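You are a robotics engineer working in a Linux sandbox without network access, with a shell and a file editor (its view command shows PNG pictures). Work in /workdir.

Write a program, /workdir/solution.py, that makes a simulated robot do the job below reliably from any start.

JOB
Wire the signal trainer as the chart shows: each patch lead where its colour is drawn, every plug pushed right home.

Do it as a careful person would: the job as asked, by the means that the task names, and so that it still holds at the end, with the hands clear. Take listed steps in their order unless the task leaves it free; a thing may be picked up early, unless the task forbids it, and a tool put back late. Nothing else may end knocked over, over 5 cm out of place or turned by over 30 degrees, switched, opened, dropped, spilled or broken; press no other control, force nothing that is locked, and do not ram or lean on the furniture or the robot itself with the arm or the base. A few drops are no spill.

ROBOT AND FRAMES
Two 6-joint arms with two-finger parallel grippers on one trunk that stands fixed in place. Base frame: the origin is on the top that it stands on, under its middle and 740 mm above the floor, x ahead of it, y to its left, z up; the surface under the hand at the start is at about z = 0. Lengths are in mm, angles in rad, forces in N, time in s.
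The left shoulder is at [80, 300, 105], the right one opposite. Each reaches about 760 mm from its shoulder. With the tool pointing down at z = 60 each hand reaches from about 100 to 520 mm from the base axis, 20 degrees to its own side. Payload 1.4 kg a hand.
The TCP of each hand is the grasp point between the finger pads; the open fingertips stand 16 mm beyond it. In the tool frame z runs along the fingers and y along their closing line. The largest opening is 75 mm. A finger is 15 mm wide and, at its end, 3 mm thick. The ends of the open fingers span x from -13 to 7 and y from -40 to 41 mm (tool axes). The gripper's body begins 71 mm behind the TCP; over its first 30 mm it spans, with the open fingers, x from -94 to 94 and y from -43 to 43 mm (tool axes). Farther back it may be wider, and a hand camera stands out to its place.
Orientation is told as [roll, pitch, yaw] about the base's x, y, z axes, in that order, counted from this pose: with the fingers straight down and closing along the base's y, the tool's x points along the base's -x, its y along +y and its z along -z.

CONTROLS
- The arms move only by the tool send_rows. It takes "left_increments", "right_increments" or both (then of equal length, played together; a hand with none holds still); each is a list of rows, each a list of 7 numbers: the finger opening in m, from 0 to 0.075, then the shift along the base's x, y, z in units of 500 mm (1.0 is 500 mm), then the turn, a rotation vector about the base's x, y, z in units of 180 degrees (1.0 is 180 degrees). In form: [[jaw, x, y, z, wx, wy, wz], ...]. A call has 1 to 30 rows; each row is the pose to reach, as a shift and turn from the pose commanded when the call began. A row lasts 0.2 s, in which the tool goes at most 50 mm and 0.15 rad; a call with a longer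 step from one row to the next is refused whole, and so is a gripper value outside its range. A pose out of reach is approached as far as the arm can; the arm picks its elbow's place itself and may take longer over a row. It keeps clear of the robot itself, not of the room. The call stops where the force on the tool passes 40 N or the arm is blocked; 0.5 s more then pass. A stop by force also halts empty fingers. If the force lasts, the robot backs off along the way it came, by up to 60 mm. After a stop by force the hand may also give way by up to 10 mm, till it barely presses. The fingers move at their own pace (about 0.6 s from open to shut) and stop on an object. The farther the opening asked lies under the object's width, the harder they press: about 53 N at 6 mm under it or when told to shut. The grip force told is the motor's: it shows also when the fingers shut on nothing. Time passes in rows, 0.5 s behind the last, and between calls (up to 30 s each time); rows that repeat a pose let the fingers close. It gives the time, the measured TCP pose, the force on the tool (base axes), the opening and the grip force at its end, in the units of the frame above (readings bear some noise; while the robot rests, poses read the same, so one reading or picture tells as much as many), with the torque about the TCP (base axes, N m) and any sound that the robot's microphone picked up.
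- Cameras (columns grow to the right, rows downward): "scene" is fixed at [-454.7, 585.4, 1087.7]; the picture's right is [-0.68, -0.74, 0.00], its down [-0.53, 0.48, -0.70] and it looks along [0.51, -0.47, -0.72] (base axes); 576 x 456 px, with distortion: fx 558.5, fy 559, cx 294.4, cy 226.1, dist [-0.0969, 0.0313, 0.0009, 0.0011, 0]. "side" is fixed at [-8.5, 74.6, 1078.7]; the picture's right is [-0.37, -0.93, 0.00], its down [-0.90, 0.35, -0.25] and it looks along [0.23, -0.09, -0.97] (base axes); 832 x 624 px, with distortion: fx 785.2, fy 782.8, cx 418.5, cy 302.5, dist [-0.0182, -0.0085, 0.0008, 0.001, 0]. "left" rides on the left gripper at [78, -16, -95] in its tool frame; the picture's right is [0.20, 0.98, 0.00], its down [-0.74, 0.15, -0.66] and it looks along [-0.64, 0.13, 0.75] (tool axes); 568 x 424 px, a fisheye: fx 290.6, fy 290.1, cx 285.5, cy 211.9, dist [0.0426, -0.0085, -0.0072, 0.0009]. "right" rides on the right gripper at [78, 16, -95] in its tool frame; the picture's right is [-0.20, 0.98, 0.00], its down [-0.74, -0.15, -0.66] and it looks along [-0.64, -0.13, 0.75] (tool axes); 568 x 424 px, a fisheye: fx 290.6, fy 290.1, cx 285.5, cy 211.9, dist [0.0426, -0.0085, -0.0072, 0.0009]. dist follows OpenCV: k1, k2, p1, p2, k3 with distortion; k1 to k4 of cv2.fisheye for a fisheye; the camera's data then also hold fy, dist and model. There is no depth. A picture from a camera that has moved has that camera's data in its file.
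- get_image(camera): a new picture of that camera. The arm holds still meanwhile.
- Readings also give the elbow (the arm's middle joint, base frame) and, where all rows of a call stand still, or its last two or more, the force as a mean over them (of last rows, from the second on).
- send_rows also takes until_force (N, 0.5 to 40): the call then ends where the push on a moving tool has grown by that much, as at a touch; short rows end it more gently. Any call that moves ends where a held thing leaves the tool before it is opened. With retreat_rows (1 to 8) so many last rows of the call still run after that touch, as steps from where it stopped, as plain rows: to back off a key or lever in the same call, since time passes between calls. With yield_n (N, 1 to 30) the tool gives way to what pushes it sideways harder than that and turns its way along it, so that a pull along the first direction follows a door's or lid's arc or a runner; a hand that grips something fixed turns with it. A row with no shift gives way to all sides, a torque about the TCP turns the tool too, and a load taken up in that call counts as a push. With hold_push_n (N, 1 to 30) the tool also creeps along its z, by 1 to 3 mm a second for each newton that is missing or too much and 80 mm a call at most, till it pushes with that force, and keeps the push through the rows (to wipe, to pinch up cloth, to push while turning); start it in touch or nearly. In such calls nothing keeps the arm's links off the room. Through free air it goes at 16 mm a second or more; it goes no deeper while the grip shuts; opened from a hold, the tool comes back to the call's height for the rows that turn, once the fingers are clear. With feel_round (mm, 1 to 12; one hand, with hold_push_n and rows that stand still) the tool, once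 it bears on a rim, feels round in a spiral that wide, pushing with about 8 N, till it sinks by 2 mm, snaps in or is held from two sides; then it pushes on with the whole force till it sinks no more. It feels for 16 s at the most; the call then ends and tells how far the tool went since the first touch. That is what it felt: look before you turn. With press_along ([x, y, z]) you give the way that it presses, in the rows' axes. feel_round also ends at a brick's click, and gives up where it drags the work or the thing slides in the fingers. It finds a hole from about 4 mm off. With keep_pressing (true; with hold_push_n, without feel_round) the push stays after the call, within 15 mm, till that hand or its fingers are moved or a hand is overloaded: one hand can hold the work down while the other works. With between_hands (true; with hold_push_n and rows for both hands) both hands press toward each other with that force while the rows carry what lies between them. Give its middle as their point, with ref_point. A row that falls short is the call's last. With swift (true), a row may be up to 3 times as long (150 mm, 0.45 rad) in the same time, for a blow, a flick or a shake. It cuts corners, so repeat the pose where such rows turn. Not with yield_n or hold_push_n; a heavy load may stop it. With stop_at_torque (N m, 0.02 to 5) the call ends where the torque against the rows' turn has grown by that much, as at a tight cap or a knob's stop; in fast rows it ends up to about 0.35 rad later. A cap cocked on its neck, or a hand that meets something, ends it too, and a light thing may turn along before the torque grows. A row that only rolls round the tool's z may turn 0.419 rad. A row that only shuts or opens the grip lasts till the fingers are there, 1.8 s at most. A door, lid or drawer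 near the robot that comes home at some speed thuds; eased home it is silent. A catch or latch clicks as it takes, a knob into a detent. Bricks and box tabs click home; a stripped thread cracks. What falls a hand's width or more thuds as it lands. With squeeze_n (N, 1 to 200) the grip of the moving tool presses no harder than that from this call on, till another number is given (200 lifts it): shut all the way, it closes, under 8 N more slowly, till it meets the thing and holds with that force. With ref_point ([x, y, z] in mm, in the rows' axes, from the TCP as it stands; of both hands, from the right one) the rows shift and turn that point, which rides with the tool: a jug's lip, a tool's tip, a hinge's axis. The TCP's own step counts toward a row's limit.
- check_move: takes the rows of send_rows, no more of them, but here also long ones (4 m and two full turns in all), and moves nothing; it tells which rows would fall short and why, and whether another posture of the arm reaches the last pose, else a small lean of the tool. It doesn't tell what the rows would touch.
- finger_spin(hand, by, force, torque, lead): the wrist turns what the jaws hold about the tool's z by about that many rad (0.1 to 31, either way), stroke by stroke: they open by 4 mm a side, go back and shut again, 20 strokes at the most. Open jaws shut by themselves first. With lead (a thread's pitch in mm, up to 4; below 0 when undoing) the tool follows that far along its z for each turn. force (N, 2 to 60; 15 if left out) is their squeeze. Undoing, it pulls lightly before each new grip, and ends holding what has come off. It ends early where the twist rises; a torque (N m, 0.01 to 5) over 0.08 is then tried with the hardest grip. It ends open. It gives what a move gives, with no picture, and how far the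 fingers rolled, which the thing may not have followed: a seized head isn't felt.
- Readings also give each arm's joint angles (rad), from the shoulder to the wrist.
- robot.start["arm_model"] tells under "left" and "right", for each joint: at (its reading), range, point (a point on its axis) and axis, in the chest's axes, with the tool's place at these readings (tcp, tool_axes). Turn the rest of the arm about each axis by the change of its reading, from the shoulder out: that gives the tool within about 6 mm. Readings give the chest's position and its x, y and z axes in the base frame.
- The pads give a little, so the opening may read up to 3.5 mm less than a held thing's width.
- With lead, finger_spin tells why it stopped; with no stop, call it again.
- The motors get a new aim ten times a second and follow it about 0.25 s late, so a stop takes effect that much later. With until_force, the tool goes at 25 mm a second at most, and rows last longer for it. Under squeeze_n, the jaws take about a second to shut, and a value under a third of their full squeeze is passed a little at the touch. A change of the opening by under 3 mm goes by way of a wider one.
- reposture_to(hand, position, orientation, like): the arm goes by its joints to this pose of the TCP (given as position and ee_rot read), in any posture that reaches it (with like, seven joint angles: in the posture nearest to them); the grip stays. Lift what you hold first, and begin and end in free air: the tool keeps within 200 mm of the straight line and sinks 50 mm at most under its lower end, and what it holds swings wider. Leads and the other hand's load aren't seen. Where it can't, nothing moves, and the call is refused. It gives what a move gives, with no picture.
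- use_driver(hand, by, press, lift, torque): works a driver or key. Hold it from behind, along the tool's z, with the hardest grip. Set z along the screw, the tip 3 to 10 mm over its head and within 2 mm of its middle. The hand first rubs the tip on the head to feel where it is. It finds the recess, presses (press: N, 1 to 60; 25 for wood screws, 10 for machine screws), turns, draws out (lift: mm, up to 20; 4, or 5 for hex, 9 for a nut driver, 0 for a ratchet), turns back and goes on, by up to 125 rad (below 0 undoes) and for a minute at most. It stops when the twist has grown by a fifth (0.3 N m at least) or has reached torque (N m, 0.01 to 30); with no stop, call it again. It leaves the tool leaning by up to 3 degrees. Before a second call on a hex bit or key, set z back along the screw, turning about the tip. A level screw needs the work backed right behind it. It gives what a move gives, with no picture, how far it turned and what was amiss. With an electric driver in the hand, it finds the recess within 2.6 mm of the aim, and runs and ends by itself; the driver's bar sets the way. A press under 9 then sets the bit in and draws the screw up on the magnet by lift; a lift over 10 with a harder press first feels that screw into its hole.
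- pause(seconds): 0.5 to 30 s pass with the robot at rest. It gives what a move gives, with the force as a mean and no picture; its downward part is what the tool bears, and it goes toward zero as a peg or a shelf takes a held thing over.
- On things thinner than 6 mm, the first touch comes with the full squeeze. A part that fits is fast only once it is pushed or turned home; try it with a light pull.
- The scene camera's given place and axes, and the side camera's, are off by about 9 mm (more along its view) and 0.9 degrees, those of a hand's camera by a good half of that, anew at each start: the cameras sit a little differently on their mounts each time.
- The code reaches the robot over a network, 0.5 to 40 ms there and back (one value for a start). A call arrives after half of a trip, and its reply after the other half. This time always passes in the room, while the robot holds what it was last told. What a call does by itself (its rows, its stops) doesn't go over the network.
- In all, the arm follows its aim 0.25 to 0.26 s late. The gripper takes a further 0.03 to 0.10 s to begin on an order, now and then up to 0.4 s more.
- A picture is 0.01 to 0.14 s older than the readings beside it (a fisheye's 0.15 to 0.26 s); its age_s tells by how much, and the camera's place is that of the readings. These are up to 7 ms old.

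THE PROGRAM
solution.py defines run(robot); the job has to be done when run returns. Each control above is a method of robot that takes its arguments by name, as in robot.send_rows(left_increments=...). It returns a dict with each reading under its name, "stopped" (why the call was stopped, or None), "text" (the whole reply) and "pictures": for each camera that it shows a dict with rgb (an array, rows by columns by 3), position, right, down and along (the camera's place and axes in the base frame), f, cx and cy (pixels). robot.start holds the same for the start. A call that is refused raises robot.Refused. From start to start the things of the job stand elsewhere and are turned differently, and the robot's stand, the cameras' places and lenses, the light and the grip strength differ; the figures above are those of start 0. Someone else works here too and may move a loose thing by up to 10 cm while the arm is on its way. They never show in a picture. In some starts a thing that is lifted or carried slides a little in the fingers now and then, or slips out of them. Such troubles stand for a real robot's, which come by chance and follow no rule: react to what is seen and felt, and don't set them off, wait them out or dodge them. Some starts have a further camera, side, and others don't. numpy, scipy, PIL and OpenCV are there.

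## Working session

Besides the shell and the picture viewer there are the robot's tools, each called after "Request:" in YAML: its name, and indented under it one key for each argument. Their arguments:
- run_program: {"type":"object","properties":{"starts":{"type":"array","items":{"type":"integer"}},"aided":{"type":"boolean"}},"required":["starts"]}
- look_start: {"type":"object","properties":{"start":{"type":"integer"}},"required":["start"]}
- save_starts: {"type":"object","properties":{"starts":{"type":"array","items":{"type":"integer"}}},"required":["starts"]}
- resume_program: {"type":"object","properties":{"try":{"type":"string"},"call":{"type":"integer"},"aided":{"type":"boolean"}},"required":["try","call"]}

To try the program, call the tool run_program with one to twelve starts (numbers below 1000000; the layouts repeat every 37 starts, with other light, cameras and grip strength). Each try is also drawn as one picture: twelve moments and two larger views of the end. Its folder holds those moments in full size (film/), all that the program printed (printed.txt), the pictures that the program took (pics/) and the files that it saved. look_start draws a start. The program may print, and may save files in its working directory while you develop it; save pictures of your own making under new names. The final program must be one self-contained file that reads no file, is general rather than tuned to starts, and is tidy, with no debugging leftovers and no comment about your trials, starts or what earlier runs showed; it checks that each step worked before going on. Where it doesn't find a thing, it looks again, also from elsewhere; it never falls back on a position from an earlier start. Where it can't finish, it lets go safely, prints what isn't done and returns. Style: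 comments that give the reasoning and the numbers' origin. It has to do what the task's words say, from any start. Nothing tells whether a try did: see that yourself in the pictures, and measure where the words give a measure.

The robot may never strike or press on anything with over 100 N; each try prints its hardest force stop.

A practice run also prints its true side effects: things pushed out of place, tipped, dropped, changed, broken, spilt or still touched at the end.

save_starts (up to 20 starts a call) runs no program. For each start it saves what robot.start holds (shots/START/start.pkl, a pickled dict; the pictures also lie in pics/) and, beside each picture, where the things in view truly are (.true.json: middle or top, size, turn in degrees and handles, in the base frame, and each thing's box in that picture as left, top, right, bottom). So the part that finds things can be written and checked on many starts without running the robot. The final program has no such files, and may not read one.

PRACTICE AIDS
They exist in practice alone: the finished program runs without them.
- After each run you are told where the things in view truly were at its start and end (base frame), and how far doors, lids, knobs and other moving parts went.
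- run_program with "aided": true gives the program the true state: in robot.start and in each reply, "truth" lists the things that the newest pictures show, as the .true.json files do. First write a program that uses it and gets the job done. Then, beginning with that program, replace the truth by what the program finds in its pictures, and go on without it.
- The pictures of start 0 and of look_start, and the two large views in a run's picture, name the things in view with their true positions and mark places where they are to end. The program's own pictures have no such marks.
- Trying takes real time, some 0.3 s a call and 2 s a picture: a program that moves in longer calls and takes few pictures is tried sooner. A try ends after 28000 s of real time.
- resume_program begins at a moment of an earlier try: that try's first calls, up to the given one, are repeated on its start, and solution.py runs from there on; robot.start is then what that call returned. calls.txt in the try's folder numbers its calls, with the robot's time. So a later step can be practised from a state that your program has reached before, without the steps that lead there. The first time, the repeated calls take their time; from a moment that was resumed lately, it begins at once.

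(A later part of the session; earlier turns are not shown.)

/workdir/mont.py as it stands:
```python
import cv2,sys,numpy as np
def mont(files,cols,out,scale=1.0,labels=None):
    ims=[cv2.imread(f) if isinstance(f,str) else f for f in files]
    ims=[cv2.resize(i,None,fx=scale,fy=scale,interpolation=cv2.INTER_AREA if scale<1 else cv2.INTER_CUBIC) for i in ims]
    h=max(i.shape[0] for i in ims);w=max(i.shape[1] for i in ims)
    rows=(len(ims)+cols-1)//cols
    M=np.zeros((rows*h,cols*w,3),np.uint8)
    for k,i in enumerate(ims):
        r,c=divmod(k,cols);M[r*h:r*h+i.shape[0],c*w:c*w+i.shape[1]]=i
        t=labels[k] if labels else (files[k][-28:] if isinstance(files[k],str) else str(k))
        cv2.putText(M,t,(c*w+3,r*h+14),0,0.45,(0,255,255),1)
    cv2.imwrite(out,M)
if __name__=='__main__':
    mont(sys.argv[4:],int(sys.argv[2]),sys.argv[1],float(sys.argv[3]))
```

```bash
cd /workdir; cat src/g_setup.py; cat dev.py
```

```text
# ---------------------------------------------------------------- getting to know the place

class Setback(Exception):
    """A step did not work; the job goes on with a new look."""


class Workplace:
    """The arms, what they know of the bench, and their ways through free air."""

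    def __init__(self, robot):
        self.robot = robot
        self.arms = [Arm(robot, hand) for hand in ('left', 'right')]
        self.bench = Bench(self.arms)
        self.workers = []               # arms that reach the trainer
        self.active = None
        self.wiring = None

    def look(self, arm):
        view = arm.look()
        view.sight = open_sight(view)
        DBG.look(self, view)  #DBG
        return view

    def lifted(self, arm, q, height, inward):
        """Motor angles from q straight up to `height`, then `inward` mm toward the arm's base."""
        p, R = arm.place(q)
        top = vec(p[0], p[1], max(p[2], height))
        way = np.vstack([np.linspace(p, top, int((top[2] - p[2]) / 20) + 2),
                         top + inward * heading(bearing(arm.kin.base - p))])
        way = arm.solve(way, R)
        # High up the wrist cannot keep the tool's tilt; it stays at its limit.
        return np.clip(way, arm.kin.range[:, 0] + .03, arm.kin.range[:, 1] - .03)

    def travel(self, arm, goal, lowest=0., hold=1):
        """Up, across and down to the motor angles `goal`, on the lowest way that is clear."""
        if self.active not in (None, arm):
            self.park(self.active)
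        self.active = arm
        ways = []
        for inward in (0, 70, 140):
            for height in (lowest, 110, 140, 170, 210):
                up, down = (self.lifted(arm, q, max(height, lowest), inward) for q in (arm.q, goal))
                path = np.vstack([up, np.linspace(up[-1], down[-1], 24), down[::-1], goal])
                room = self.bench.room(arm, path, max(arm.jaw, 12), 0., arm.held)
                spare = (room - np.minimum(12, np.linspace(room[0], room[-1], len(room)) - 3)).min()
                if arm.tether:
                    spare = min(spare, arm.tether.along(path)[2].min() / 3 - 3)
                ways.append((min(spare, 0), -len(ways), np.vstack([up[1:], down[::-1], goal])))
                if spare >= 0:
                    break
            if spare >= 0:
                break
        spare, _, path = max(ways, key=lambda way: way[:2])
        DBG.say('travel', arm.hand, 'way', len(ways), 'spare', round(spare), 'to', arm.place(goal)[0])  #DBG
        if spare < -10:
            raise Setback('no clear way for the %s arm' % arm.hand)
        if arm.follow(path, hold=hold) or abs(arm.q - goal).max() > .12:
            raise Setback('the %s arm was held up on its way' % arm.hand)
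        DBG.say('travel strain', (arm.strain * 1e3).round())  #DBG

    def park(self, arm):
        """Folds an arm back over its own side of the table."""
        self.active = arm
        self.travel(arm, np.array([.15 * np.sign(arm.kin.base[1]), -.45, 1.85, 1.15, np.pi / 2, 0]), 170)
        self.active = None

    def look_at(self, arm, target, distances=(190, 230), lowest=120., unlike=(), near=None, **options):
        """A picture of the target from a direction unlike that of the given views, in a posture
        near the given one; None if it is out of reach."""
        q, cost = self.bench.viewpoints(arm, target, distances, lowest, **options)
        p, R = arm.place(q)
        cost += .15 * norm(q - arm.q) if near is None else .6 * norm(q - near)
        for view in unlike:
            cost += 3 * ramp(norm(unit(p + R @ arm.mount.t - target) - unit(view.t - target)), .55, 0)
        if cost.min() == np.inf:
            return None
        self.travel(arm, q[cost.argmin()], lowest, hold=2)
        view = self.look(arm)
        view.target = target
        return view

    # ------------------------------------------------------------ trainer and arms

    def find_trainer(self):
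        """Roughly, from the fixed cameras; if the arms hide it, again with the arms folded back."""
        pictures = {k: v for k, v in self.robot.start['pictures'].items() if k in ('scene', 'side')}
        for _ in range(2):
            views = [View(picture) for picture in pictures.values()]
            fits = [search_panel(view, (120, 640, -760, 560), 2., np.arange(-40, 41, 1.5) * DEG) for view in views]
            score, x, y, yaw = max(fits)
            if score > 4.5:             # of 14 sockets; clutter reaches about 3
                self.bench.t, self.bench.yaw = vec(x, y, 0), yaw
                self.bench.edges = find_edges([view.within(vec(x, y, 0), turn(2, yaw))
                                               for view, (score, x, y, yaw) in zip(views, fits) if score > 4.5])
                return
            self.bench.t = vec(900, 0, 0)
            for arm in self.arms:
                self.park(arm)
            pictures = {k: self.robot.get_image(camera=k)['pictures'][k] for k in pictures}
        raise Setback('the trainer was not found')

    def calibrate(self, sightings):
        """Fits the arms' errors and the trainer's place to the sockets seen in many views."""
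        bench, n = self.bench, len(SPREAD)
        arms = [arm for arm in self.arms if any(view.arm is arm for view, _ in sightings)]
        data = []
        for arm in arms:
            views, found = zip(*[s for s in sightings if s[0].arm is arm])
            data.append((np.array([v.q for v in views]), np.array([v.lag for v in views]),
                         np.repeat(np.arange(len(views)), [len(f) for f in found]),
                         SOCKETS[[i for f in found for i in f]], np.array([uv for f in found for uv in f.values()])))

        def misfits(x):
            for k, (arm, (q, lag, index, sockets, pixels)) in enumerate(zip(arms, data)):
                errors = USUAL + SPREAD * x[3 + n * k:][:n]
                (p, R), (t, M) = arm.place(q, lag, errors), arm.camera(errors)
                points = sockets @ turn(2, x[2]).T + vec(x[0], x[1], 0)
                yield arm.mount.lens(apply(inv(R @ M)[index], points - (p + R @ t)[index])) - pixels
        x = np.concatenate([bench.t[:2], [bench.yaw]] + [(arm.errors - USUAL) / SPREAD for arm in arms])
        # The sockets of one view share its error, so each counts as if it were 2 px uncertain.
        x = least_squares(lambda x: np.r_[np.vstack(list(misfits(x))).ravel() / 2, x[3:]], x,
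                          x_scale=np.r_[10, 10, .03, np.ones(len(x) - 3)]).x
        bench.t, bench.yaw = vec(x[0], x[1], 0), x[2]
        for k, arm in enumerate(arms):
            arm.errors = USUAL + SPREAD * x[3 + n * k:][:n]
        return np.concatenate([np.sqrt(np.bincount(d[2], norm(e) ** 2) / np.bincount(d[2]))
                               for d, e in zip(data, misfits(x))])

    def refreshed(self, view):
        """A view placed anew by the latest calibration."""
        placed = view.arm.view(view.picture, view.q, view.lag)
        placed.sight, placed.width = view.sight, view.width
        return placed

    def tour(self):
        """Looks at the panel from postures as unlike as possible; returns the views."""
        bench, sightings, views = self.bench, [], []
        self.workers = [arm for arm in self.arms if norm(bench.world(CASE.mean(0)) - arm.kin.base) < 560]
        for arm in sorted(self.workers, key=lambda arm: norm(bench.t - arm.kin.base)):
            visited, good, arm.jaw = [], 0, 4.     # shut fingers hide least
            while good < 10 and len(visited) < 18:
                # The first view keeps well away, as the trainer's place may be 40 mm off until then.
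                options = [bench.viewpoints(arm, bench.world(vec(x, y, TOP)), (170, 210, 250), 120 if good > 2 else 165)
                           for x in (-70, -20) for y in (-60, 0, 60)]
                q, cost = (np.concatenate(part) for part in zip(*options))
                if visited:
                    cost -= 5 * norm((q[:, None] - visited) * [1.5, 1, 1, 1, 1.3, .6]).min(1) * min(1, .3 + .25 * good)
                if cost.min() == np.inf:
                    break
                visited.append(q[cost.argmin()])
                self.travel(arm, visited[-1], 140, hold=2)
                views.append(self.look(arm))
                found = find_collars(views[-1].within(bench.t, bench.R), 40 if good > 2 else 110)
                DBG.say('tour', arm.hand, len(found))  #DBG
                if len(found) >= 6:
                    good += 1
                    sightings.append((views[-1], found))
                    errors = self.calibrate(sightings)
            if good < 6:
                self.workers.remove(arm)
        if not self.workers:
            raise Setback('the hand cameras did not get to see the panel')
        DBG.say('calibrated', errors, bench.t, bench.yaw / DEG, [a.errors * np.r_[[1e3] * 18, 1, 1, 1, [1e3] * 5] for a in self.workers])  #DBG
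        placed = [resect(self.refreshed(view).within(bench.t, bench.R), SOCKETS[list(found)],
                         np.array(list(found.values())), .7, 4., .015) for view, found in sightings]
        for arm in self.workers:
            arm.white = panel_white([view for view in placed if view.arm is arm])
        self.print = Print(placed)
        return [self.refreshed(view) for view in views]

    def study_chart(self, views):
        """Finds and reads the chart; looks at it from further sides until it is plain."""
        bench, frontal = self.bench, []
        for attempt in range(8):
            pose, contrast = find_chart(bench, views + frontal)
            if contrast > .22:          # a true fit gives 0.3 or more, others stay under 0.15
                bench.chart = pose * [1, 1, 0], pose[2]
                self.wiring = read_chart(pose, views + frontal) if frontal else None
                DBG.say('chart', bench.local(bench.chart[0]), (pose[2] - bench.yaw) / DEG, contrast, self.wiring)  #DBG
                if self.wiring:
                    return
            else:
                pose = bench.world(vec(100, 0, 0)) + UP * bench.yaw
            target = on_chart(pose, np.array([170., (0, 80, -80)[attempt % 3]]))
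            view = self.look_at(self.active or self.workers[0], target, (260, 300, 340), 150,
                                unlike=frontal, tilts=(-75, -60, -45))
            frontal += [view] if view else []
        raise Setback('the chart could not be read')
import glob,pickle,os,json,time
for _f in sorted(glob.glob('/workdir/src/*.py')): exec(compile(open(_f).read(),_f,'exec'))
np.set_printoptions(precision=1,suppress=True,linewidth=170)
from mont import mont
class Fake:
    def __init__(s,start): s.start=start
def draw_box(im,view,m,A,k=1,o=(0,0),col=(255,0,255)):
    P=lambda p:tuple(np.round(((view.project(m+A@np.array(p,float))-o+.5)*k-.5)*16).astype(int).tolist())
    for a in(-1,1):
        for b in(-1,1):
            for p,q in(((-13,6*a,6*b),(13,6*a,6*b)),((13*a,-6,6*b),(13*a,6,6*b)),((13*a,6*b,-6),(13*a,6*b,6))): cv2.line(im,P(p),P(q),col,1,cv2.LINE_AA,4)
    cv2.circle(im,P((TIP,0,0)),24,col,-1,cv2.LINE_AA,4)
def crop(view,uv,k=3,r=45):
    o=np.round(uv).astype(int)-r; im=cv2.warpAffine(view.rgb,np.array([[1.,0,-o[0]],[0,1,-o[1]]]),(2*r,2*r)); return cv2.resize(im,None,fx=k,fy=k,interpolation=cv2.INTER_CUBIC),o
def crop_box(view,m,A,k=3,r=45):
    im,o=crop(view,view.project(m+A[:,0]*6),k,r); draw_box(im,view,m,A,k,o); return im[...,::-1]
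class Counted:
    """counts calls so that checkpoints can be resumed"""
    def __init__(s,robot,n=0): s._r=robot; s.n=n; s.start=robot.start; s.Refused=robot.Refused; s.truth=None; s.t=0
    def __getattr__(s,k):
        f=getattr(s._r,k)
        def g(**kw):
            s.n+=1; t0=time.time(); r=f(**kw); DBG.spent[int(k=='get_image')]+=time.time()-t0
            if 'truth' in r and r['truth']: s.truth=r['truth']
            s.t=r.get('time',s.t)
            if r.get('stopped'): DBG.say('   STOP',r['stopped'][:80])
            for key in r:
                if 'sound' in key or 'heard' in key or 'reach' in key: DBG.say('   ',key,str(r[key])[:90])
            return r
        return g
def slim(v):
    w=copy.copy(v); w.picture=None; w.hand=v.arm.hand; w.white=v.arm.white; w.cam=v.arm.camera(); w.arm=None; w.sight=None; w.rgb=cv2.imencode('.png',v.rgb)[1]; return w
def unslim(w):
    v=copy.copy(w); v.rgb=cv2.imdecode(w.rgb,1)
    class A: white=w.white; camera=staticmethod(lambda:w.cam)
    v.arm=A; v.sight=open_sight(v); return v
class DBG:
    robot=None; gauge={}; spent=np.zeros(2); t0=time.time()
    @staticmethod
    def begin(robot): DBG.robot=Counted(robot); return DBG.robot
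    @staticmethod
    def say(*a):
        if DBG.robot: print(f'[{DBG.robot.n}]',*[round(float(x),2) if isinstance(x,(float,np.floating)) else x for x in a],file=open('log.txt','a'),flush=True)
    @staticmethod
    def record(*a):
        if DBG.robot: pickle.dump((DBG.robot.n,)+a,open('data.pkl','ab'))
    @staticmethod
    def look(W,v):
        v.call=DBG.robot.n; v.truth=DBG.robot.truth; DBG.record('view',slim(v),W.bench.t,W.bench.yaw,W.bench.chart,dict(W.bench.seated))
    @staticmethod
    def check(W,tag):
        r=W.robot; W.robot=None
        for a in W.arms: a.robot=None
        import gzip
        pickle.dump((W,r.n),gzip.open(f'ck_{r.n}.pkl','wb',1)); DBG.say('CHECKPOINT',tag,'t',r.t,'wall',time.time()-DBG.t0,'moves,pics',DBG.spent,'cpu',time.process_time()); W.robot=r
        for a in W.arms: a.robot=r
    @staticmethod
    def load(robot,f):
        import gzip
        W,n=pickle.load(gzip.open(f,'rb')); DBG.robot=W.robot=Counted(robot,n)
        for a in W.arms: a.robot=W.robot
        return W
    @staticmethod
    def plug(colour,near):
        T=[t for t in DBG.robot.truth or [] if t['name']==colour+' banana plug']
        if T: t=min(T,key=lambda t:norm(near-t['centre'])); return np.array(t['centre']),t['tilt'],t['yaw']
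    @staticmethod
    def plugs(W,view,colour,found):
        if not DBG.robot or view.t is None: return
        fresh=getattr(view,'call',-1)==DBG.robot.n
        if fresh: DBG.say('plugs',colour,*[show(W,f) for f in found if f[0]>.35])
        for i,(q,x,sure,*_) in enumerate(found):
            q=[q]
            if fresh and q[0]>.4: cv2.imwrite(f'close_{DBG.robot.n:03d}_{i}.png',crop_box(view,x[:3],plug_axes(x),2,55))
            t=DBG.plug(colour,x[:3]) if fresh and q[0]>.75 else None
            if t and norm(t[0]-x[:3])<30: DBG.gauge[view.arm.hand]=(x[:3]+4.5*plug_axes(x)[:,0]-t[0])*[1,1,0]
    @staticmethod
    def snap(W,arm):
        arm.send([arm.q+arm.lag],touching=True,hold=0) if 0 else None
        v=W.look(arm); DBG.say('snap')
    @staticmethod
    def grip(W,arm):
        v=W.look(arm); T=true_grip(arm,W.colour,arm.held[3]); F=lambda g:'%s %.0f'%(g[:3],g[3]/DEG)
        DBG.say('taken',F(arm.held),*(['truth',F(T)] if T is not None else [])); DBG.record('taken',W.colour,arm.held,T)
    @staticmethod
    def held(W,arm,view,colour,before,lens,sc):
        g=arm.held; T=true_grip(arm,colour,g[3])
        F=lambda g:'%s %.0f'%(g[:3],g[3]/DEG)
        DBG.say('held',F(before),'->',F(g),'sc %.0f far %.0f@%.0f'%sc,'w',arm.width,*(['truth',F(T)] if T is not None else []))
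        DBG.record('held',colour,before,g,T)
        cv2.imwrite(f'held_{DBG.robot.n:03d}.png',crop_box(lens,*held_plug(g),2,55))
    @staticmethod
    def sight(W,view,loc,socket,mouth):
        arm=view.arm; t,M=arm.camera(); R=loc.R@M.T; p=loc.t-R@t; tip=p+R@held_tip(arm.held)
        DBG.say('sight',socket,'tip-hole',tip-SOCKETS[socket],'mouth-kin',mouth-W.bench.world(SOCKETS[socket]))
    @staticmethod
    def home(W,arm,colour,socket):
        if not DBG.robot.truth: return
        v=W.look(arm); loc=W.print.register(v.within(W.bench.t,W.bench.R))
        if loc is None: DBG.say('home: no print'); return
        t,M=arm.camera(); R=loc.R@M.T; p=loc.t-R@t; u=-UP@R; m=(SOCKETS[socket]+13*UP-p)@R; g=np.r_[m,np.arctan2(u[0],u[2])]
        DBG.say('HOME grip',m,round(g[3]/DEG),'side',round(u[1]/DEG),'tip err',held_tip(arm.held)-m-TIP*u)
        DBG.record('home',colour,g)
        cv2.imwrite(f'home_{DBG.robot.n:03d}.png',crop_box(v.at(t,M),*held_plug(g),2,55))
def true_grip(arm,colour,near=0.):
    p,R=arm.pose; t=DBG.plug(colour,p); G=DBG.gauge.get(arm.hand)
    if t is None or G is None or norm(t[0]+G-p)>50: return None
    s=np.arange(-120,120,.25)*DEG; u=vec(np.sin(s),0,np.cos(s))@R.T; e=abs(np.degrees(np.arccos(-u[:,2]))-t[1])+.02*abs(s-near)/DEG
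    i=e.argmin(); m=(t[0]+G-4.5*u[i]-p)@R
    return np.r_[m,s[i]]
def records(run):
    f=open(run+'/data.pkl','rb'); out=[]
    while True:
        try: out.append(pickle.load(f))
        except EOFError: return out
def show(W,f):
    q,x,sure,*_=f; return 'q%.2f%s %s %.0f'%(q,'!'*bool(sure),W.bench.local(x[:3]).round().astype(int),wrap(x[3]-W.bench.yaw)/DEG)+(' d%.0f r%.0f'%tuple(x[4:]/DEG) if abs(x[4:]).max()>.08 else '')
def load_ck(f):
    import gzip
    W=pickle.load(gzip.open(f,'rb'))[0]
    for a in W.arms: a.tether=None
    return W
Sighting.__new__.__defaults__=(0.,None)
Plan.__new__=staticmethod(lambda c,*a:tuple.__new__(c,a[:7]))
```

```bash
cd /workdir; head -230 src/h_job.py
```

```text
# ---------------------------------------------------------------- the job

OPENINGS = 28., 20.                 # around a plug: with 8 mm to spare a side, or 4 mm in a crowd
Sighting = collections.namedtuple('Sighting', 'quality pose sure floor clutter')
Plan = collections.namedtuple('Plan', 'cost arm plug grasp tether socket slant')


def upright(grip, slack=0.):
    """Whether a plug is held so that its pin shows and the hand can set it upright over the panel."""
    return 6 * DEG - slack < grip[3] < 36 * DEG + slack


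class Job(Workplace):

    def __init__(self, robot):
        super().__init__(robot)
        self.seen = {}                  # colour: poses in which its loose plugs were last seen
        self.hints = {}                 # colour: where to search first
        self.failures = collections.Counter()

    # ------------------------------------------------------------ finding a plug

    def in_reach_of_lead(self, colour, points):
        """Whether a loose plug can lie at these points, given where the lead's other end is."""
        seated = [SOCKETS[i] for i in self.wiring[colour] if i in self.bench.seated]
        middle, reach = (seated[0], Tether.LENGTH) if seated else (CASE.mean(0), 480)
        return norm(self.bench.local(points) - middle) < reach

    def plugs_in(self, view, colour, earlier=None, floor=0.):
        """The plugs of a colour that lie at the height `floor` in this view, the plainest first.

        A plug that is not plainly flat is only placed for sure with an earlier view from elsewhere.
        """
        sights = [(v, colour_layers(v, colour) * np.dstack([v.sight] + [v.sight * 0 + 1] * 3)) for v in (view, earlier) if v]
        x, y = np.round(view.t[:2])
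        spots = grid(x - 330, x + 330, y - 330, y + 330, 1., floor + 6)
        filled = smooth(sample(sights[0][1], view.project(spots))[..., 0], 3)
        middles = spots[::3, ::3][(filled[::3, ::3] > .6) & (smooth(filled, 15)[::3, ::3] < .7)]
        middles = middles[self.bench.shown(view.t, middles) & self.in_reach_of_lead(colour, middles)]
        middles = middles[(box_distance(self.bench.local(middles) * [1, 1, 0] + UP, *CASE) < 0) == (floor > 0)]
        found, clutter = [], Clutter([v for v, _ in sights], floor)
        for start in plug_candidates(*sights[0], middles) if len(middles) else ():
            pose, quality = fit_plug(sights[:1], start, floor, .05)
            sure = quality > .76
            if not sure:
                pose, quality = max([(pose, quality), fit_plug(sights[:1], pose, floor, .7)], key=lambda fit: fit[1])
            if not sure and earlier and quality > .35:
                # It may hang higher up on the same line of sight.
                ray = view.t - pose[:3]
                both = max((fit_plug(sights, pose + np.r_[lift * ray / ray[2], 0, 0, 0], floor, 1.) for lift in (0, 8, 20)),
                           key=lambda fit: fit[1])
                if both[1] > max(.4, .7 * quality):
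                    (pose, quality), sure = both, True
            found.append(Sighting(quality, pose, sure, floor, clutter))
        found.sort(key=lambda plug: -plug.quality - .1 * plug.sure)
        found = [plug for i, plug in enumerate(found) if all(norm(plug.pose[:3] - o.pose[:3]) > 11.5 for o in found[:i])]
        DBG.plugs(self, view, colour, found)  #DBG
        # Plugs fit by 0.5 to 0.9; cables, print and shadows stay under 0.45.
        return [plug for plug in found if plug.quality > (.42 if plug.sure else .48)]

    def search(self, colour):
        """Looks over the table all round the trainer, first where the lead was last known to be."""
        bench = self.bench
        spots = bench.world(vec(np.array([60, -90, -230, -230, -230, -90, 60]),
                                np.array([250, 260, 200, 0, -200, -260, -250]), 0))
        hint = self.hints.get(colour, self.active.pose[0] if self.active else bench.t)
        for spot in sorted(spots, key=lambda spot: norm(spot - hint)):
            for arm in sorted(self.workers, key=lambda arm: norm(spot - arm.kin.base) + 60 * (arm is not self.active)):
                view = self.look_at(arm, spot, (220, 260, 300), 130, tilts=(-25, -10, 5, 15))
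                if view:
                    self.seen[colour] = self.plugs_in(view, colour)
                    if self.seen[colour]:
                        return
                    break
        raise Setback('no loose %s plug was found' % colour)

    def plan(self, colour, loyalty):
        """The cheapest way to take one of the plugs seen, turn it and bring it over a socket, or None.

        A change of arms is priced at `loyalty`.
        """
        bench, plugs, plans = self.bench, self.seen[colour], []
        # The nearer free socket comes first, so that the lead's other end is not dragged along.
        socket, other = sorted(self.wiring[colour], key=lambda i: (
            i in bench.seated, norm(bench.world(SOCKETS[i]) - plugs[0].pose[:3])))
        fixed = other in bench.seated
        for arm in self.workers:
            for _, _, slant in bench.insertions(arm, socket, np.arange(10, 31, 5) * DEG)[:1]:
                for plug in plugs[:2]:
                    at = plug.pose[:3]
                    anchor = bench.world(SOCKETS[other]) + 45 * UP if fixed else at - 120 * heading(plug.pose[3])
                    # Of two plugs, the one on the socket's side leaves the other uncovered.
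                    covers = max(unit(o.pose[:3] - at) @ unit(bench.world(SOCKETS[socket]) - at) for o in plugs)
                    extra = (1.5 * ramp(covers, 0, .4) + loyalty * (arm is not self.active)
                             + 12 * ramp(plug.quality, .7, .4))
                    grasps = sorted((grasp for opening in OPENINGS for grasp in bench.grasps(arm, plug, opening)),
                                    key=lambda grasp: grasp.cost)
                    for way in (1, -1):
                        for grasp in [grasp for grasp in grasps if grasp.grip[3] * way > 0][:1]:
                            if plans and grasp.cost + extra > min(plan.cost for plan in plans):
                                continue
                            tether = Tether(arm, arm.solve(grasp.p, grasp.R), way, anchor, fixed)
                            for pivot, _, p, R, _ in bench.pivots(arm, grasp.grip, slant, at, tether)[:1]:
                                insertion = bench.insertions(arm, socket, [slant], tether.after(arm.solve(p, R)))[0][0]
                                plans.append(Plan(extra + grasp.cost + pivot + insertion, arm, plug, grasp, tether, socket, slant))
        DBG.say('plans', *['%s %s %.1f/%.1f' % (p.arm.hand, 'MP'[int(p.grasp.grip[3] > 0)], p.grasp.cost, p.cost) for p in plans])  #DBG
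        return min(plans, key=lambda plan: plan.cost, default=None)

    def approach(self, colour):
        """Finds a loose plug and looks at it from close by till its pose is sure.

        Returns the plug and the plan for it, if there is one.
        """
        views = []
        for attempt in range(7):
            if not self.seen.get(colour):
                self.search(colour)
                views = []
            plan = self.plan(colour, 3. if views else .4)
            plug = plan.plug if plan else self.seen[colour][0]
            at = self.hints[colour] = plug.pose[:3]
            arm = plan.arm if plan else min(self.workers, key=lambda arm: norm(at - arm.kin.base))
            views = [view for view in views if view.arm is arm and norm(view.target - at) < 60]
            if views and (plug.sure or len(views) > 2):
                return plug, plan
            arm.jaw = OPENINGS[0]
            view = self.look_at(arm, at, (150, 170, 200), plug.floor + 45, unlike=views,
                                near=plan and arm.solve(plan.grasp.p, plan.grasp.R))
            self.seen[colour] = self.plugs_in(view, colour, views[-1] if views else None, plug.floor) if view else []
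            views.append(view)
        raise Setback('the %s plug does not stay where it was seen' % colour)

    # ------------------------------------------------------------ taking and turning it

    def shift(self, colour, plug):
        """Drags a plug that is hemmed in to a better place, with the shut fingertips on its back."""
        bench, at = self.bench, plug.pose[:3]
        angle, length = combos(np.arange(12) * 30 * DEG, [30., 60.])
        moves = length[:, None] * heading(angle)
        way = at + np.linspace(0, 1, 5)[:, None, None] * moves
        room = bench.clearance(way[:, :, None] + np.array([-18, 0, TIP])[:, None] * plug_axes(plug.pose)[:, 0], plug.floor)
        cost = (5 * ramp(room[-1].min(1), 50, 0) + 5 * plug.clutter(way[2:]).mean(0) + length / 60
                + bench.whim(len(moves)))
        free = (room > np.minimum(room[0], 10) - 2).all((0, 2)) & self.in_reach_of_lead(colour, way[-1] + 1.5 * moves)
        options = []
        for i in [i for i in np.argsort(cost) if free[i]][:8]:
            moved = plug._replace(pose=np.r_[way[-1, i], plug.pose[3:]])
            then = min([grasp.cost for arm in self.workers for grasp in bench.grasps(arm, moved, OPENINGS[0])[:1]] + [15])
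            options += [(cost[i] + then + price + 2 * (arm is not self.active), arm, p, R, moves[i]) for arm in self.workers
                        for price, p, R in bench.drags(arm, at + 6 * UP, at + 6 * UP + moves[i], plug.floor)[:1]]
        if not options:
            raise Setback('the %s plug lies where the hands cannot get at it' % colour)
        price, arm, p, R, move = min(options, key=lambda option: option[0])
        DBG.say('== SHIFT', colour, arm.hand, 'cost', price, 'at', bench.local(at), 'by', move @ bench.R, 'tool', R[:, 2] @ bench.R * 10)  #DBG
        arm.jaw = 1.
        self.travel(arm, arm.solve(p + 22 * UP, R))
        arm.glide(p + 3 * UP, R, step=8)
        # The aim lies 8 mm under the plug's back, and 10 mm ahead for the drag on the soft wrist.
        arm.glide(p - 8 * UP, R, step=5, touching=True)
        DBG.say('on it', arm.pose[0] - p, arm.force)  #DBG
        DBG.snap(self, arm)  #DBG
        arm.follow(arm.solve(p - 8 * UP + np.linspace(0, 1 + 10 / norm(move), 8)[1:, None] * move, R), step=8, touching=True)
        DBG.say('dragged', arm.pose[0] - p - move, arm.force)  #DBG
        DBG.snap(self, arm)  #DBG
        arm.play([arm.q, *arm.straight(arm.pose[0] + 30 * UP)])
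        self.seen[colour] = [plug._replace(pose=np.r_[at + move, plug.pose[3:]], sure=False)]

    def take(self, plan):
        """Grips a lying plug so lightly that it can still be turned between the pads."""
        arm, (_, p, R, grip, arm.jaw) = plan.arm, plan.grasp
        self.seen[self.colour] = [other for other in self.seen[self.colour] if other is not plan.plug]
        touch = p + (tip_drop(R, arm.jaw) - tip_drop(R, 12)) * UP
        self.travel(arm, arm.solve(touch + 28 * UP, R))
        for height in (6, -8) if p[2] - tip_drop(R, 12) < plan.plug.floor + 4 else (6, 0):
            arm.glide(touch + height * UP, R, step=7)
            DBG.say('down', arm.pose[0] - touch, arm.force)  #DBG
            if (arm.pose[0] - touch)[2] > max(height, 0) + 4.5:
                raise Setback('the fingers came down on something')
        # At 14.5 mm the plug cannot stand on its edge. The shoulder then takes the load off the tips.
        arm.grip(14.5, squeeze_n=200)
        ease, eased = np.array([0, -.5, 0, 0, 0, 0]) * PLAY, 0
        arm.send([arm.q + ease], touching=True)
        for _ in range(8):
            arm.grip(0., squeeze_n=4)
            DBG.say('gripped', arm.pose[0] - p, arm.width, arm.squeeze)  #DBG
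            if arm.squeeze > 9 and arm.width > 9:   # a grip can be made harder but not lighter
                arm.grip(14.8, squeeze_n=200)
            elif arm.width > 12.5 and eased < 3:    # the fingertips still rub on the table
                arm.send([arm.q + arm.lag + ease], touching=True)
                eased += 1
            else:
                break
        arm.held, arm.tether, self.taken = grip, plan.tether, plan.grasp
        arm.glide(p + 30 * UP, R, hold=2)
        if not (11 < arm.width < 12.6 and arm.squeeze < 10):    # the body is 12 mm wide
            raise Setback('the plug was not gripped squarely')
        DBG.grip(self, arm)  #DBG

    def pivot(self, arm, goal):
        """Pushes the pin against a wall of the trainer while the hand swings over it.

        Returns whether the hand went as it should with the pin on the wall.
        """
        for _, push, p, R, grips in self.bench.pivots(arm, arm.held, goal, arm.pose[0], arm.tether)[:1]:
            before = p[0] - 12 * push
            self.travel(arm, arm.solve(before, R[0]), 75)
            if abs(arm.pose[0][2] - before[2]) > 2.5:
                arm.glide(before, R[0], step=5)
            q, tips, lag, leads = arm.solve(p, R), held_tip(grips), arm.lag, []
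            for change in np.diff(q, axis=0, prepend=[arm.q]):
                lag = np.where(abs(change) > .003, PLAY * np.sign(change), lag)
                leads.append(lag)
            # The plug turns at 1 to 7 N. The push starts low and grows by what the hand is left
            # behind, at 4 mm a newton in the soft wrist.
            force = 1.
            for stage in [(0, 1, 2), (3, 4), (5, 6), (7,)] + [(8,)] * 7:
                arm.play([arm.pushing(p[i], R[i], force * push, tips[i]) + leads[i] for i in stage], step=6, touching=True)
                i = stage[-1]
                short = p[i] + R[i] @ PAD - arm.pose[0] - arm.pose[1] @ PAD
                DBG.say('pivot', i, force, 'short', short @ push, short[2], arm.width, arm.squeeze)  #DBG
                if arm.reply['stopped'] or i == 8 and short @ push < 2 or force > 9:
                    break
                force = max(force + min(2., .2 * short @ push), 0.)
            arm.held = turned(arm.held, [goal + np.sign(arm.held[3] - goal) * np.clip(short @ push, -6, 15) / 40])[0]
            self.stand_back(arm, push)
            DBG.say('pivoted at', self.bench.local(p[-1]), 'wound, spare', np.array(arm.tether.along(arm.q[None]))[1:, 0] / [DEG, 1])  #DBG
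            return abs(short @ push) < 5
        raise Setback('no wall is in reach to turn the plug against')
```

```bash
cd /workdir; tail -n +231 src/h_job.py
```

```text
    def stand_back(self, arm, push):
        """Leaves the wall and, if there is room, tips the hand till the plug shows against the table."""
        p, R = arm.pose
        back, tilt = combos([20., 45.], np.array([0, 15, 30]) * DEG)
        p, R = p - back[:, None] * push + 12 * UP, R @ turn(1, tilt)
        behind = p + 110 * unit(apply(R, held_tip(arm.held) - arm.mount.t))
        cost = (self.bench.cost(arm, arm.solve(p, R)[:, None], 12, tether=arm.tether) + tilt + back / 100
                + 2 * ramp(self.bench.clearance(behind), 20, -10))
        best = cost.argmin()
        arm.play([arm.q, *arm.straight(p[best], R[best])], step=15, hold=2)

    def inspect(self, arm, doubt, distance_doubt=2., trust=10.):
        """Looks at the held plug and corrects its grip, which may be `doubt` off.

        One picture tells little about the tip's distance from the camera, so this has its own
        doubt. A quite different slant has to fit better by `trust` mm of outline. Returns the view,
        and whether the plug showed plainly.
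        """
        if not 9.5 < arm.width < 12.6:
            raise Setback('the plug slipped from the fingers')
        view, before = self.look(arm), arm.held
        lens, layers = view.at(*arm.camera()), colour_layers(view, self.colour)

        def fit(guess, doubt, distance_doubt):
            def score(x, blur):
                support, length = plug_fit(lens, layers, *held_plug(x), blur, lambda at: past_fingers(lens.t, at, 12))
                farther = norm(held_tip(x) - lens.t) - norm(held_tip(guess) - lens.t)
                return (support - .2 * length - 2 * (((x - guess) / doubt) ** 2).sum(-1)
                        - 2 * (farther / distance_doubt) ** 2)
            grip = optimise(score, guess, 1.3 * doubt, size=300)
            return score(grip[None], 1.5)[0], grip
        near = fit(before, doubt, distance_doubt)
        far = max((fit(guess, np.array([3.5, .7, 3.5, 8 * DEG]), 4.) for guess in turned(before, np.arange(-60, 101, 20) * DEG)),
                  key=lambda fit: fit[0])
        score, grip = far if far[0] > max(near[0] + trust, 10) else near
        arm.held = grip if score > 5 else before
        DBG.held(self, arm, view, self.colour, before, lens, (near[0], far[0], far[1][3] / DEG))  #DBG
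        return view, score > 15

    # ------------------------------------------------------------ plugging it in

    def sight_socket(self, view, socket):
        """Where the socket's mouth lies in the arm's own coordinates, and which way is truly up."""
        placed = self.print.register(view.within(self.bench.t, self.bench.R))
        if placed is None:              # cables hide the print; the calibration alone is good to 2 mm
            DBG.say('no print')  #DBG
            return self.bench.world(SOCKETS[socket]), UP
        mouth = view.t + view.R @ placed.R.T @ (SOCKETS[socket] - placed.t)
        DBG.sight(self, view, placed, socket, mouth)  #DBG
        return mouth, view.R @ placed.R.T @ UP

    def press(self, arm, mouth, forces):
        """Pushes the plug straight down where it stands; returns how deep its tip has got."""
        (p, R), tip = arm.pose, held_tip(arm.held)
        depth = (mouth - p - R @ tip)[2]
        goal = p - UP * np.clip(PIN - depth, 0, 12)
        arm.play([arm.pushing(goal, R, -force * UP, tip) for force in forces], step=6, hold=2, touching=True)
        p, R = arm.pose
        DBG.say('press', forces[-1], p + R @ tip - mouth, arm.force, arm.sounds)  #DBG
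        return (mouth - p - R @ tip)[2]

    def peck(self, arm, aim, R):
        """Lowers the tip onto a point; returns how far below it the tip has come to rest."""
        tip = held_tip(arm.held)
        arm.glide(aim + 9 * UP - R @ tip, R, step=5)
        change = arm.align(tip, aim)
        start = arm.q + arm.lag - PLAY * [0, 0, 0, 1, 1, 0]
        end = start.copy()
        end[1] = arm.q[1] + change[1] + PLAY[1] + .016 / abs(arm.kin.jacobian(arm.q, tip)[2, 1])
        arm.send(np.linspace(start, end, 9), touching=True)
        p, R = arm.pose
        DBG.say('peck', norm(change[3:5]) * 190, p + R @ tip - aim, arm.force)  #DBG
        return (aim - p - R @ tip)[2]

    def caught(self, arm):
        """Whether the pin is in a hole: then the hand cannot be swayed, though it does not press."""
        (p, R), tip, places = arm.pose, held_tip(arm.held), []
        for force in (2.5, -2.5, 0):
            arm.play([arm.pushing(p, R, force * unit(R[:, 1] * [1, 1, 0]), tip)], touching=True)
            places.append(arm.pose[0] + arm.pose[1] @ tip)
        DBG.say('sway', norm(places[0] - places[1]))  #DBG
        return norm(places[0] - places[1]) < 7

    def push_home(self, arm, mouth):
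        """Pushes until the plug snaps home; if it jams, grips it anew, as the socket has it."""
        arm.sounds = ''
        for force in (22, 30, 34, 34):
            self.press(arm, mouth, np.linspace(8, force, 4))
            arm.play([arm.q], touching=True)
            if 'snap' in arm.sounds:
                return True
            DBG.snap(self, arm)  #DBG
            if not self.caught(arm):
                break
            arm.grip(16.)
            arm.grip(0.)
        return False

    def insert(self, arm, socket):
        """Finds the socket with the pin's tip and pushes the plug home; False if it has to be turned again."""
        bench, distance_doubt = self.bench, 2.
        for _, side, _ in bench.insertions(arm, socket, arm.held[3:], arm.tether)[:1]:
            R = tool_axes(side, -arm.held[3])
            p = bench.world(SOCKETS[socket]) + 20 * UP - R @ held_tip(arm.held)
            self.travel(arm, arm.solve(p, R), 140, hold=2)
            DBG.say('hover', bench.local(arm.pose[0]) - bench.local(p), 'side', (side - bench.yaw) / DEG, 'wound, spare', np.array(arm.tether.along(arm.q[None]))[1:, 0] / [DEG, 1])  #DBG
            if norm(arm.pose[0] - p) > 16:
                raise Setback('the cable holds the hand back')
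            for shift in [(0, 0)] * 3 + [(2.5, 0), (-2.5, 0), (0, 2.5), (0, -2.5), (5, 0), (-5, 0)]:
                view, _ = self.inspect(arm, np.array([2, .6, 2, 4 * DEG]), distance_doubt, 15.)
                if not upright(arm.held, 6 * DEG):
                    return False
                mouth, up = self.sight_socket(view, socket)
                R = exp_rot(np.cross(UP, up)) @ tool_axes(side, -arm.held[3])
                depth = self.peck(arm, mouth + turn(2, side) @ vec(*shift, 0), R)
                if depth > 6.5 or depth > 1.5 and self.press(arm, mouth, (4, 8)) > depth + 3:
                    if self.push_home(arm, mouth):
                        return True
                    distance_doubt = 4.
                else:
                    # The tip stood on the panel, and that tells how far from the camera it is.
                    ray = unit(held_tip(arm.held) - arm.camera()[0])
                    arm.held = arm.held + np.r_[ray * np.clip((depth - .5) / (R @ ray)[2], -6, 6), 0]
                    distance_doubt = .2
                arm.play([arm.q], touching=True, hold=0)
                arm.glide(mouth + 20 * UP - R @ held_tip(arm.held), R, hold=2)
        raise Setback('the pin did not find socket %s' % LABELS[socket])

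    def let_go(self, arm):
        arm.held = arm.tether = None
        arm.grip(24., squeeze_n=200)
        arm.glide(arm.pose[0] + 45 * UP, step=12)

    def connect(self, colour):
        """Puts one loose plug of a lead into one of its sockets."""
        self.colour, failures = colour, self.failures[colour]
        self.bench.restless = min(failures, 2) * 1.5
        for shifts in range(4):
            plug, plan = self.approach(colour)
            if plan and plan.grasp.cost < (7, 10, 20, 99)[shifts]:
                break
            self.shift(colour, plug)
        else:
            raise Setback('the %s plug lies where the hands cannot take it' % colour)
        arm = plan.arm
        DBG.say('== PLAN', colour, plan.socket, arm.hand, 'cost', plan.grasp.cost, plan.cost, 'slant', plan.grasp.grip[3] / DEG, 'at', self.bench.local(plug.pose[:3]), 'open', plan.grasp.opening, 'roll', plan.grasp.R[2, 1] / DEG)  #DBG
        self.take(plan)
        for _ in range(3):
            smooth_swing = self.pivot(arm, plan.slant)
            plain = self.inspect(arm, np.array([3, .7, 3, 7 * DEG]), trust=10. * smooth_swing)[1]
            if upright(arm.held) and (plain or smooth_swing):
                break
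        else:
            raise Setback('the plug did not turn upright')
        arm.grip(0., squeeze_n=200)
        if not self.insert(arm, plan.socket):
            raise Setback('the plug turned in the fingers')
        DBG.home(self, arm, colour, plan.socket)  #DBG
        self.bench.seated[plan.socket] = colour
        self.failures[colour] = 0
        self.let_go(arm)

    def recover(self):
        """After a setback: takes a held plug back to where it lay, which unwinds its cable; lets go."""
        arm = self.active
        if arm is None:
            return
        arm.play([arm.q], touching=True, hold=0)
        if arm.held is not None and 9 < arm.width < 20:
            p, R = self.taken.p, self.taken.R
            try:
                self.travel(arm, arm.solve(p + UP * max(8, 8 - (p + R @ held_tip(arm.held))[2]), R))
            except Setback:
                pass
        self.let_go(arm)

    def wire(self, views):
        for colour in self.wiring:
            for view in views:
                self.seen[colour] = self.plugs_in(view, colour)
                if self.seen[colour]:
                    break
        self.connect_all()

    def connect_all(self):
        for colour in self.wiring:
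            while any(i not in self.bench.seated for i in self.wiring[colour]) and self.failures[colour] < 5:
                DBG.check(self, colour)  #DBG
                try:
                    self.connect(colour)
                except Setback as setback:
                    DBG.say('SETBACK', setback)  #DBG
                    self.failures[colour] += 1
                    self.recover()
        self.park(self.active)


def run(robot):
    robot = DBG.begin(robot)  #DBG
    job = Job(robot)
    job.find_trainer()
    views = job.tour()
    job.study_chart(views)
    job.wire(views)
```

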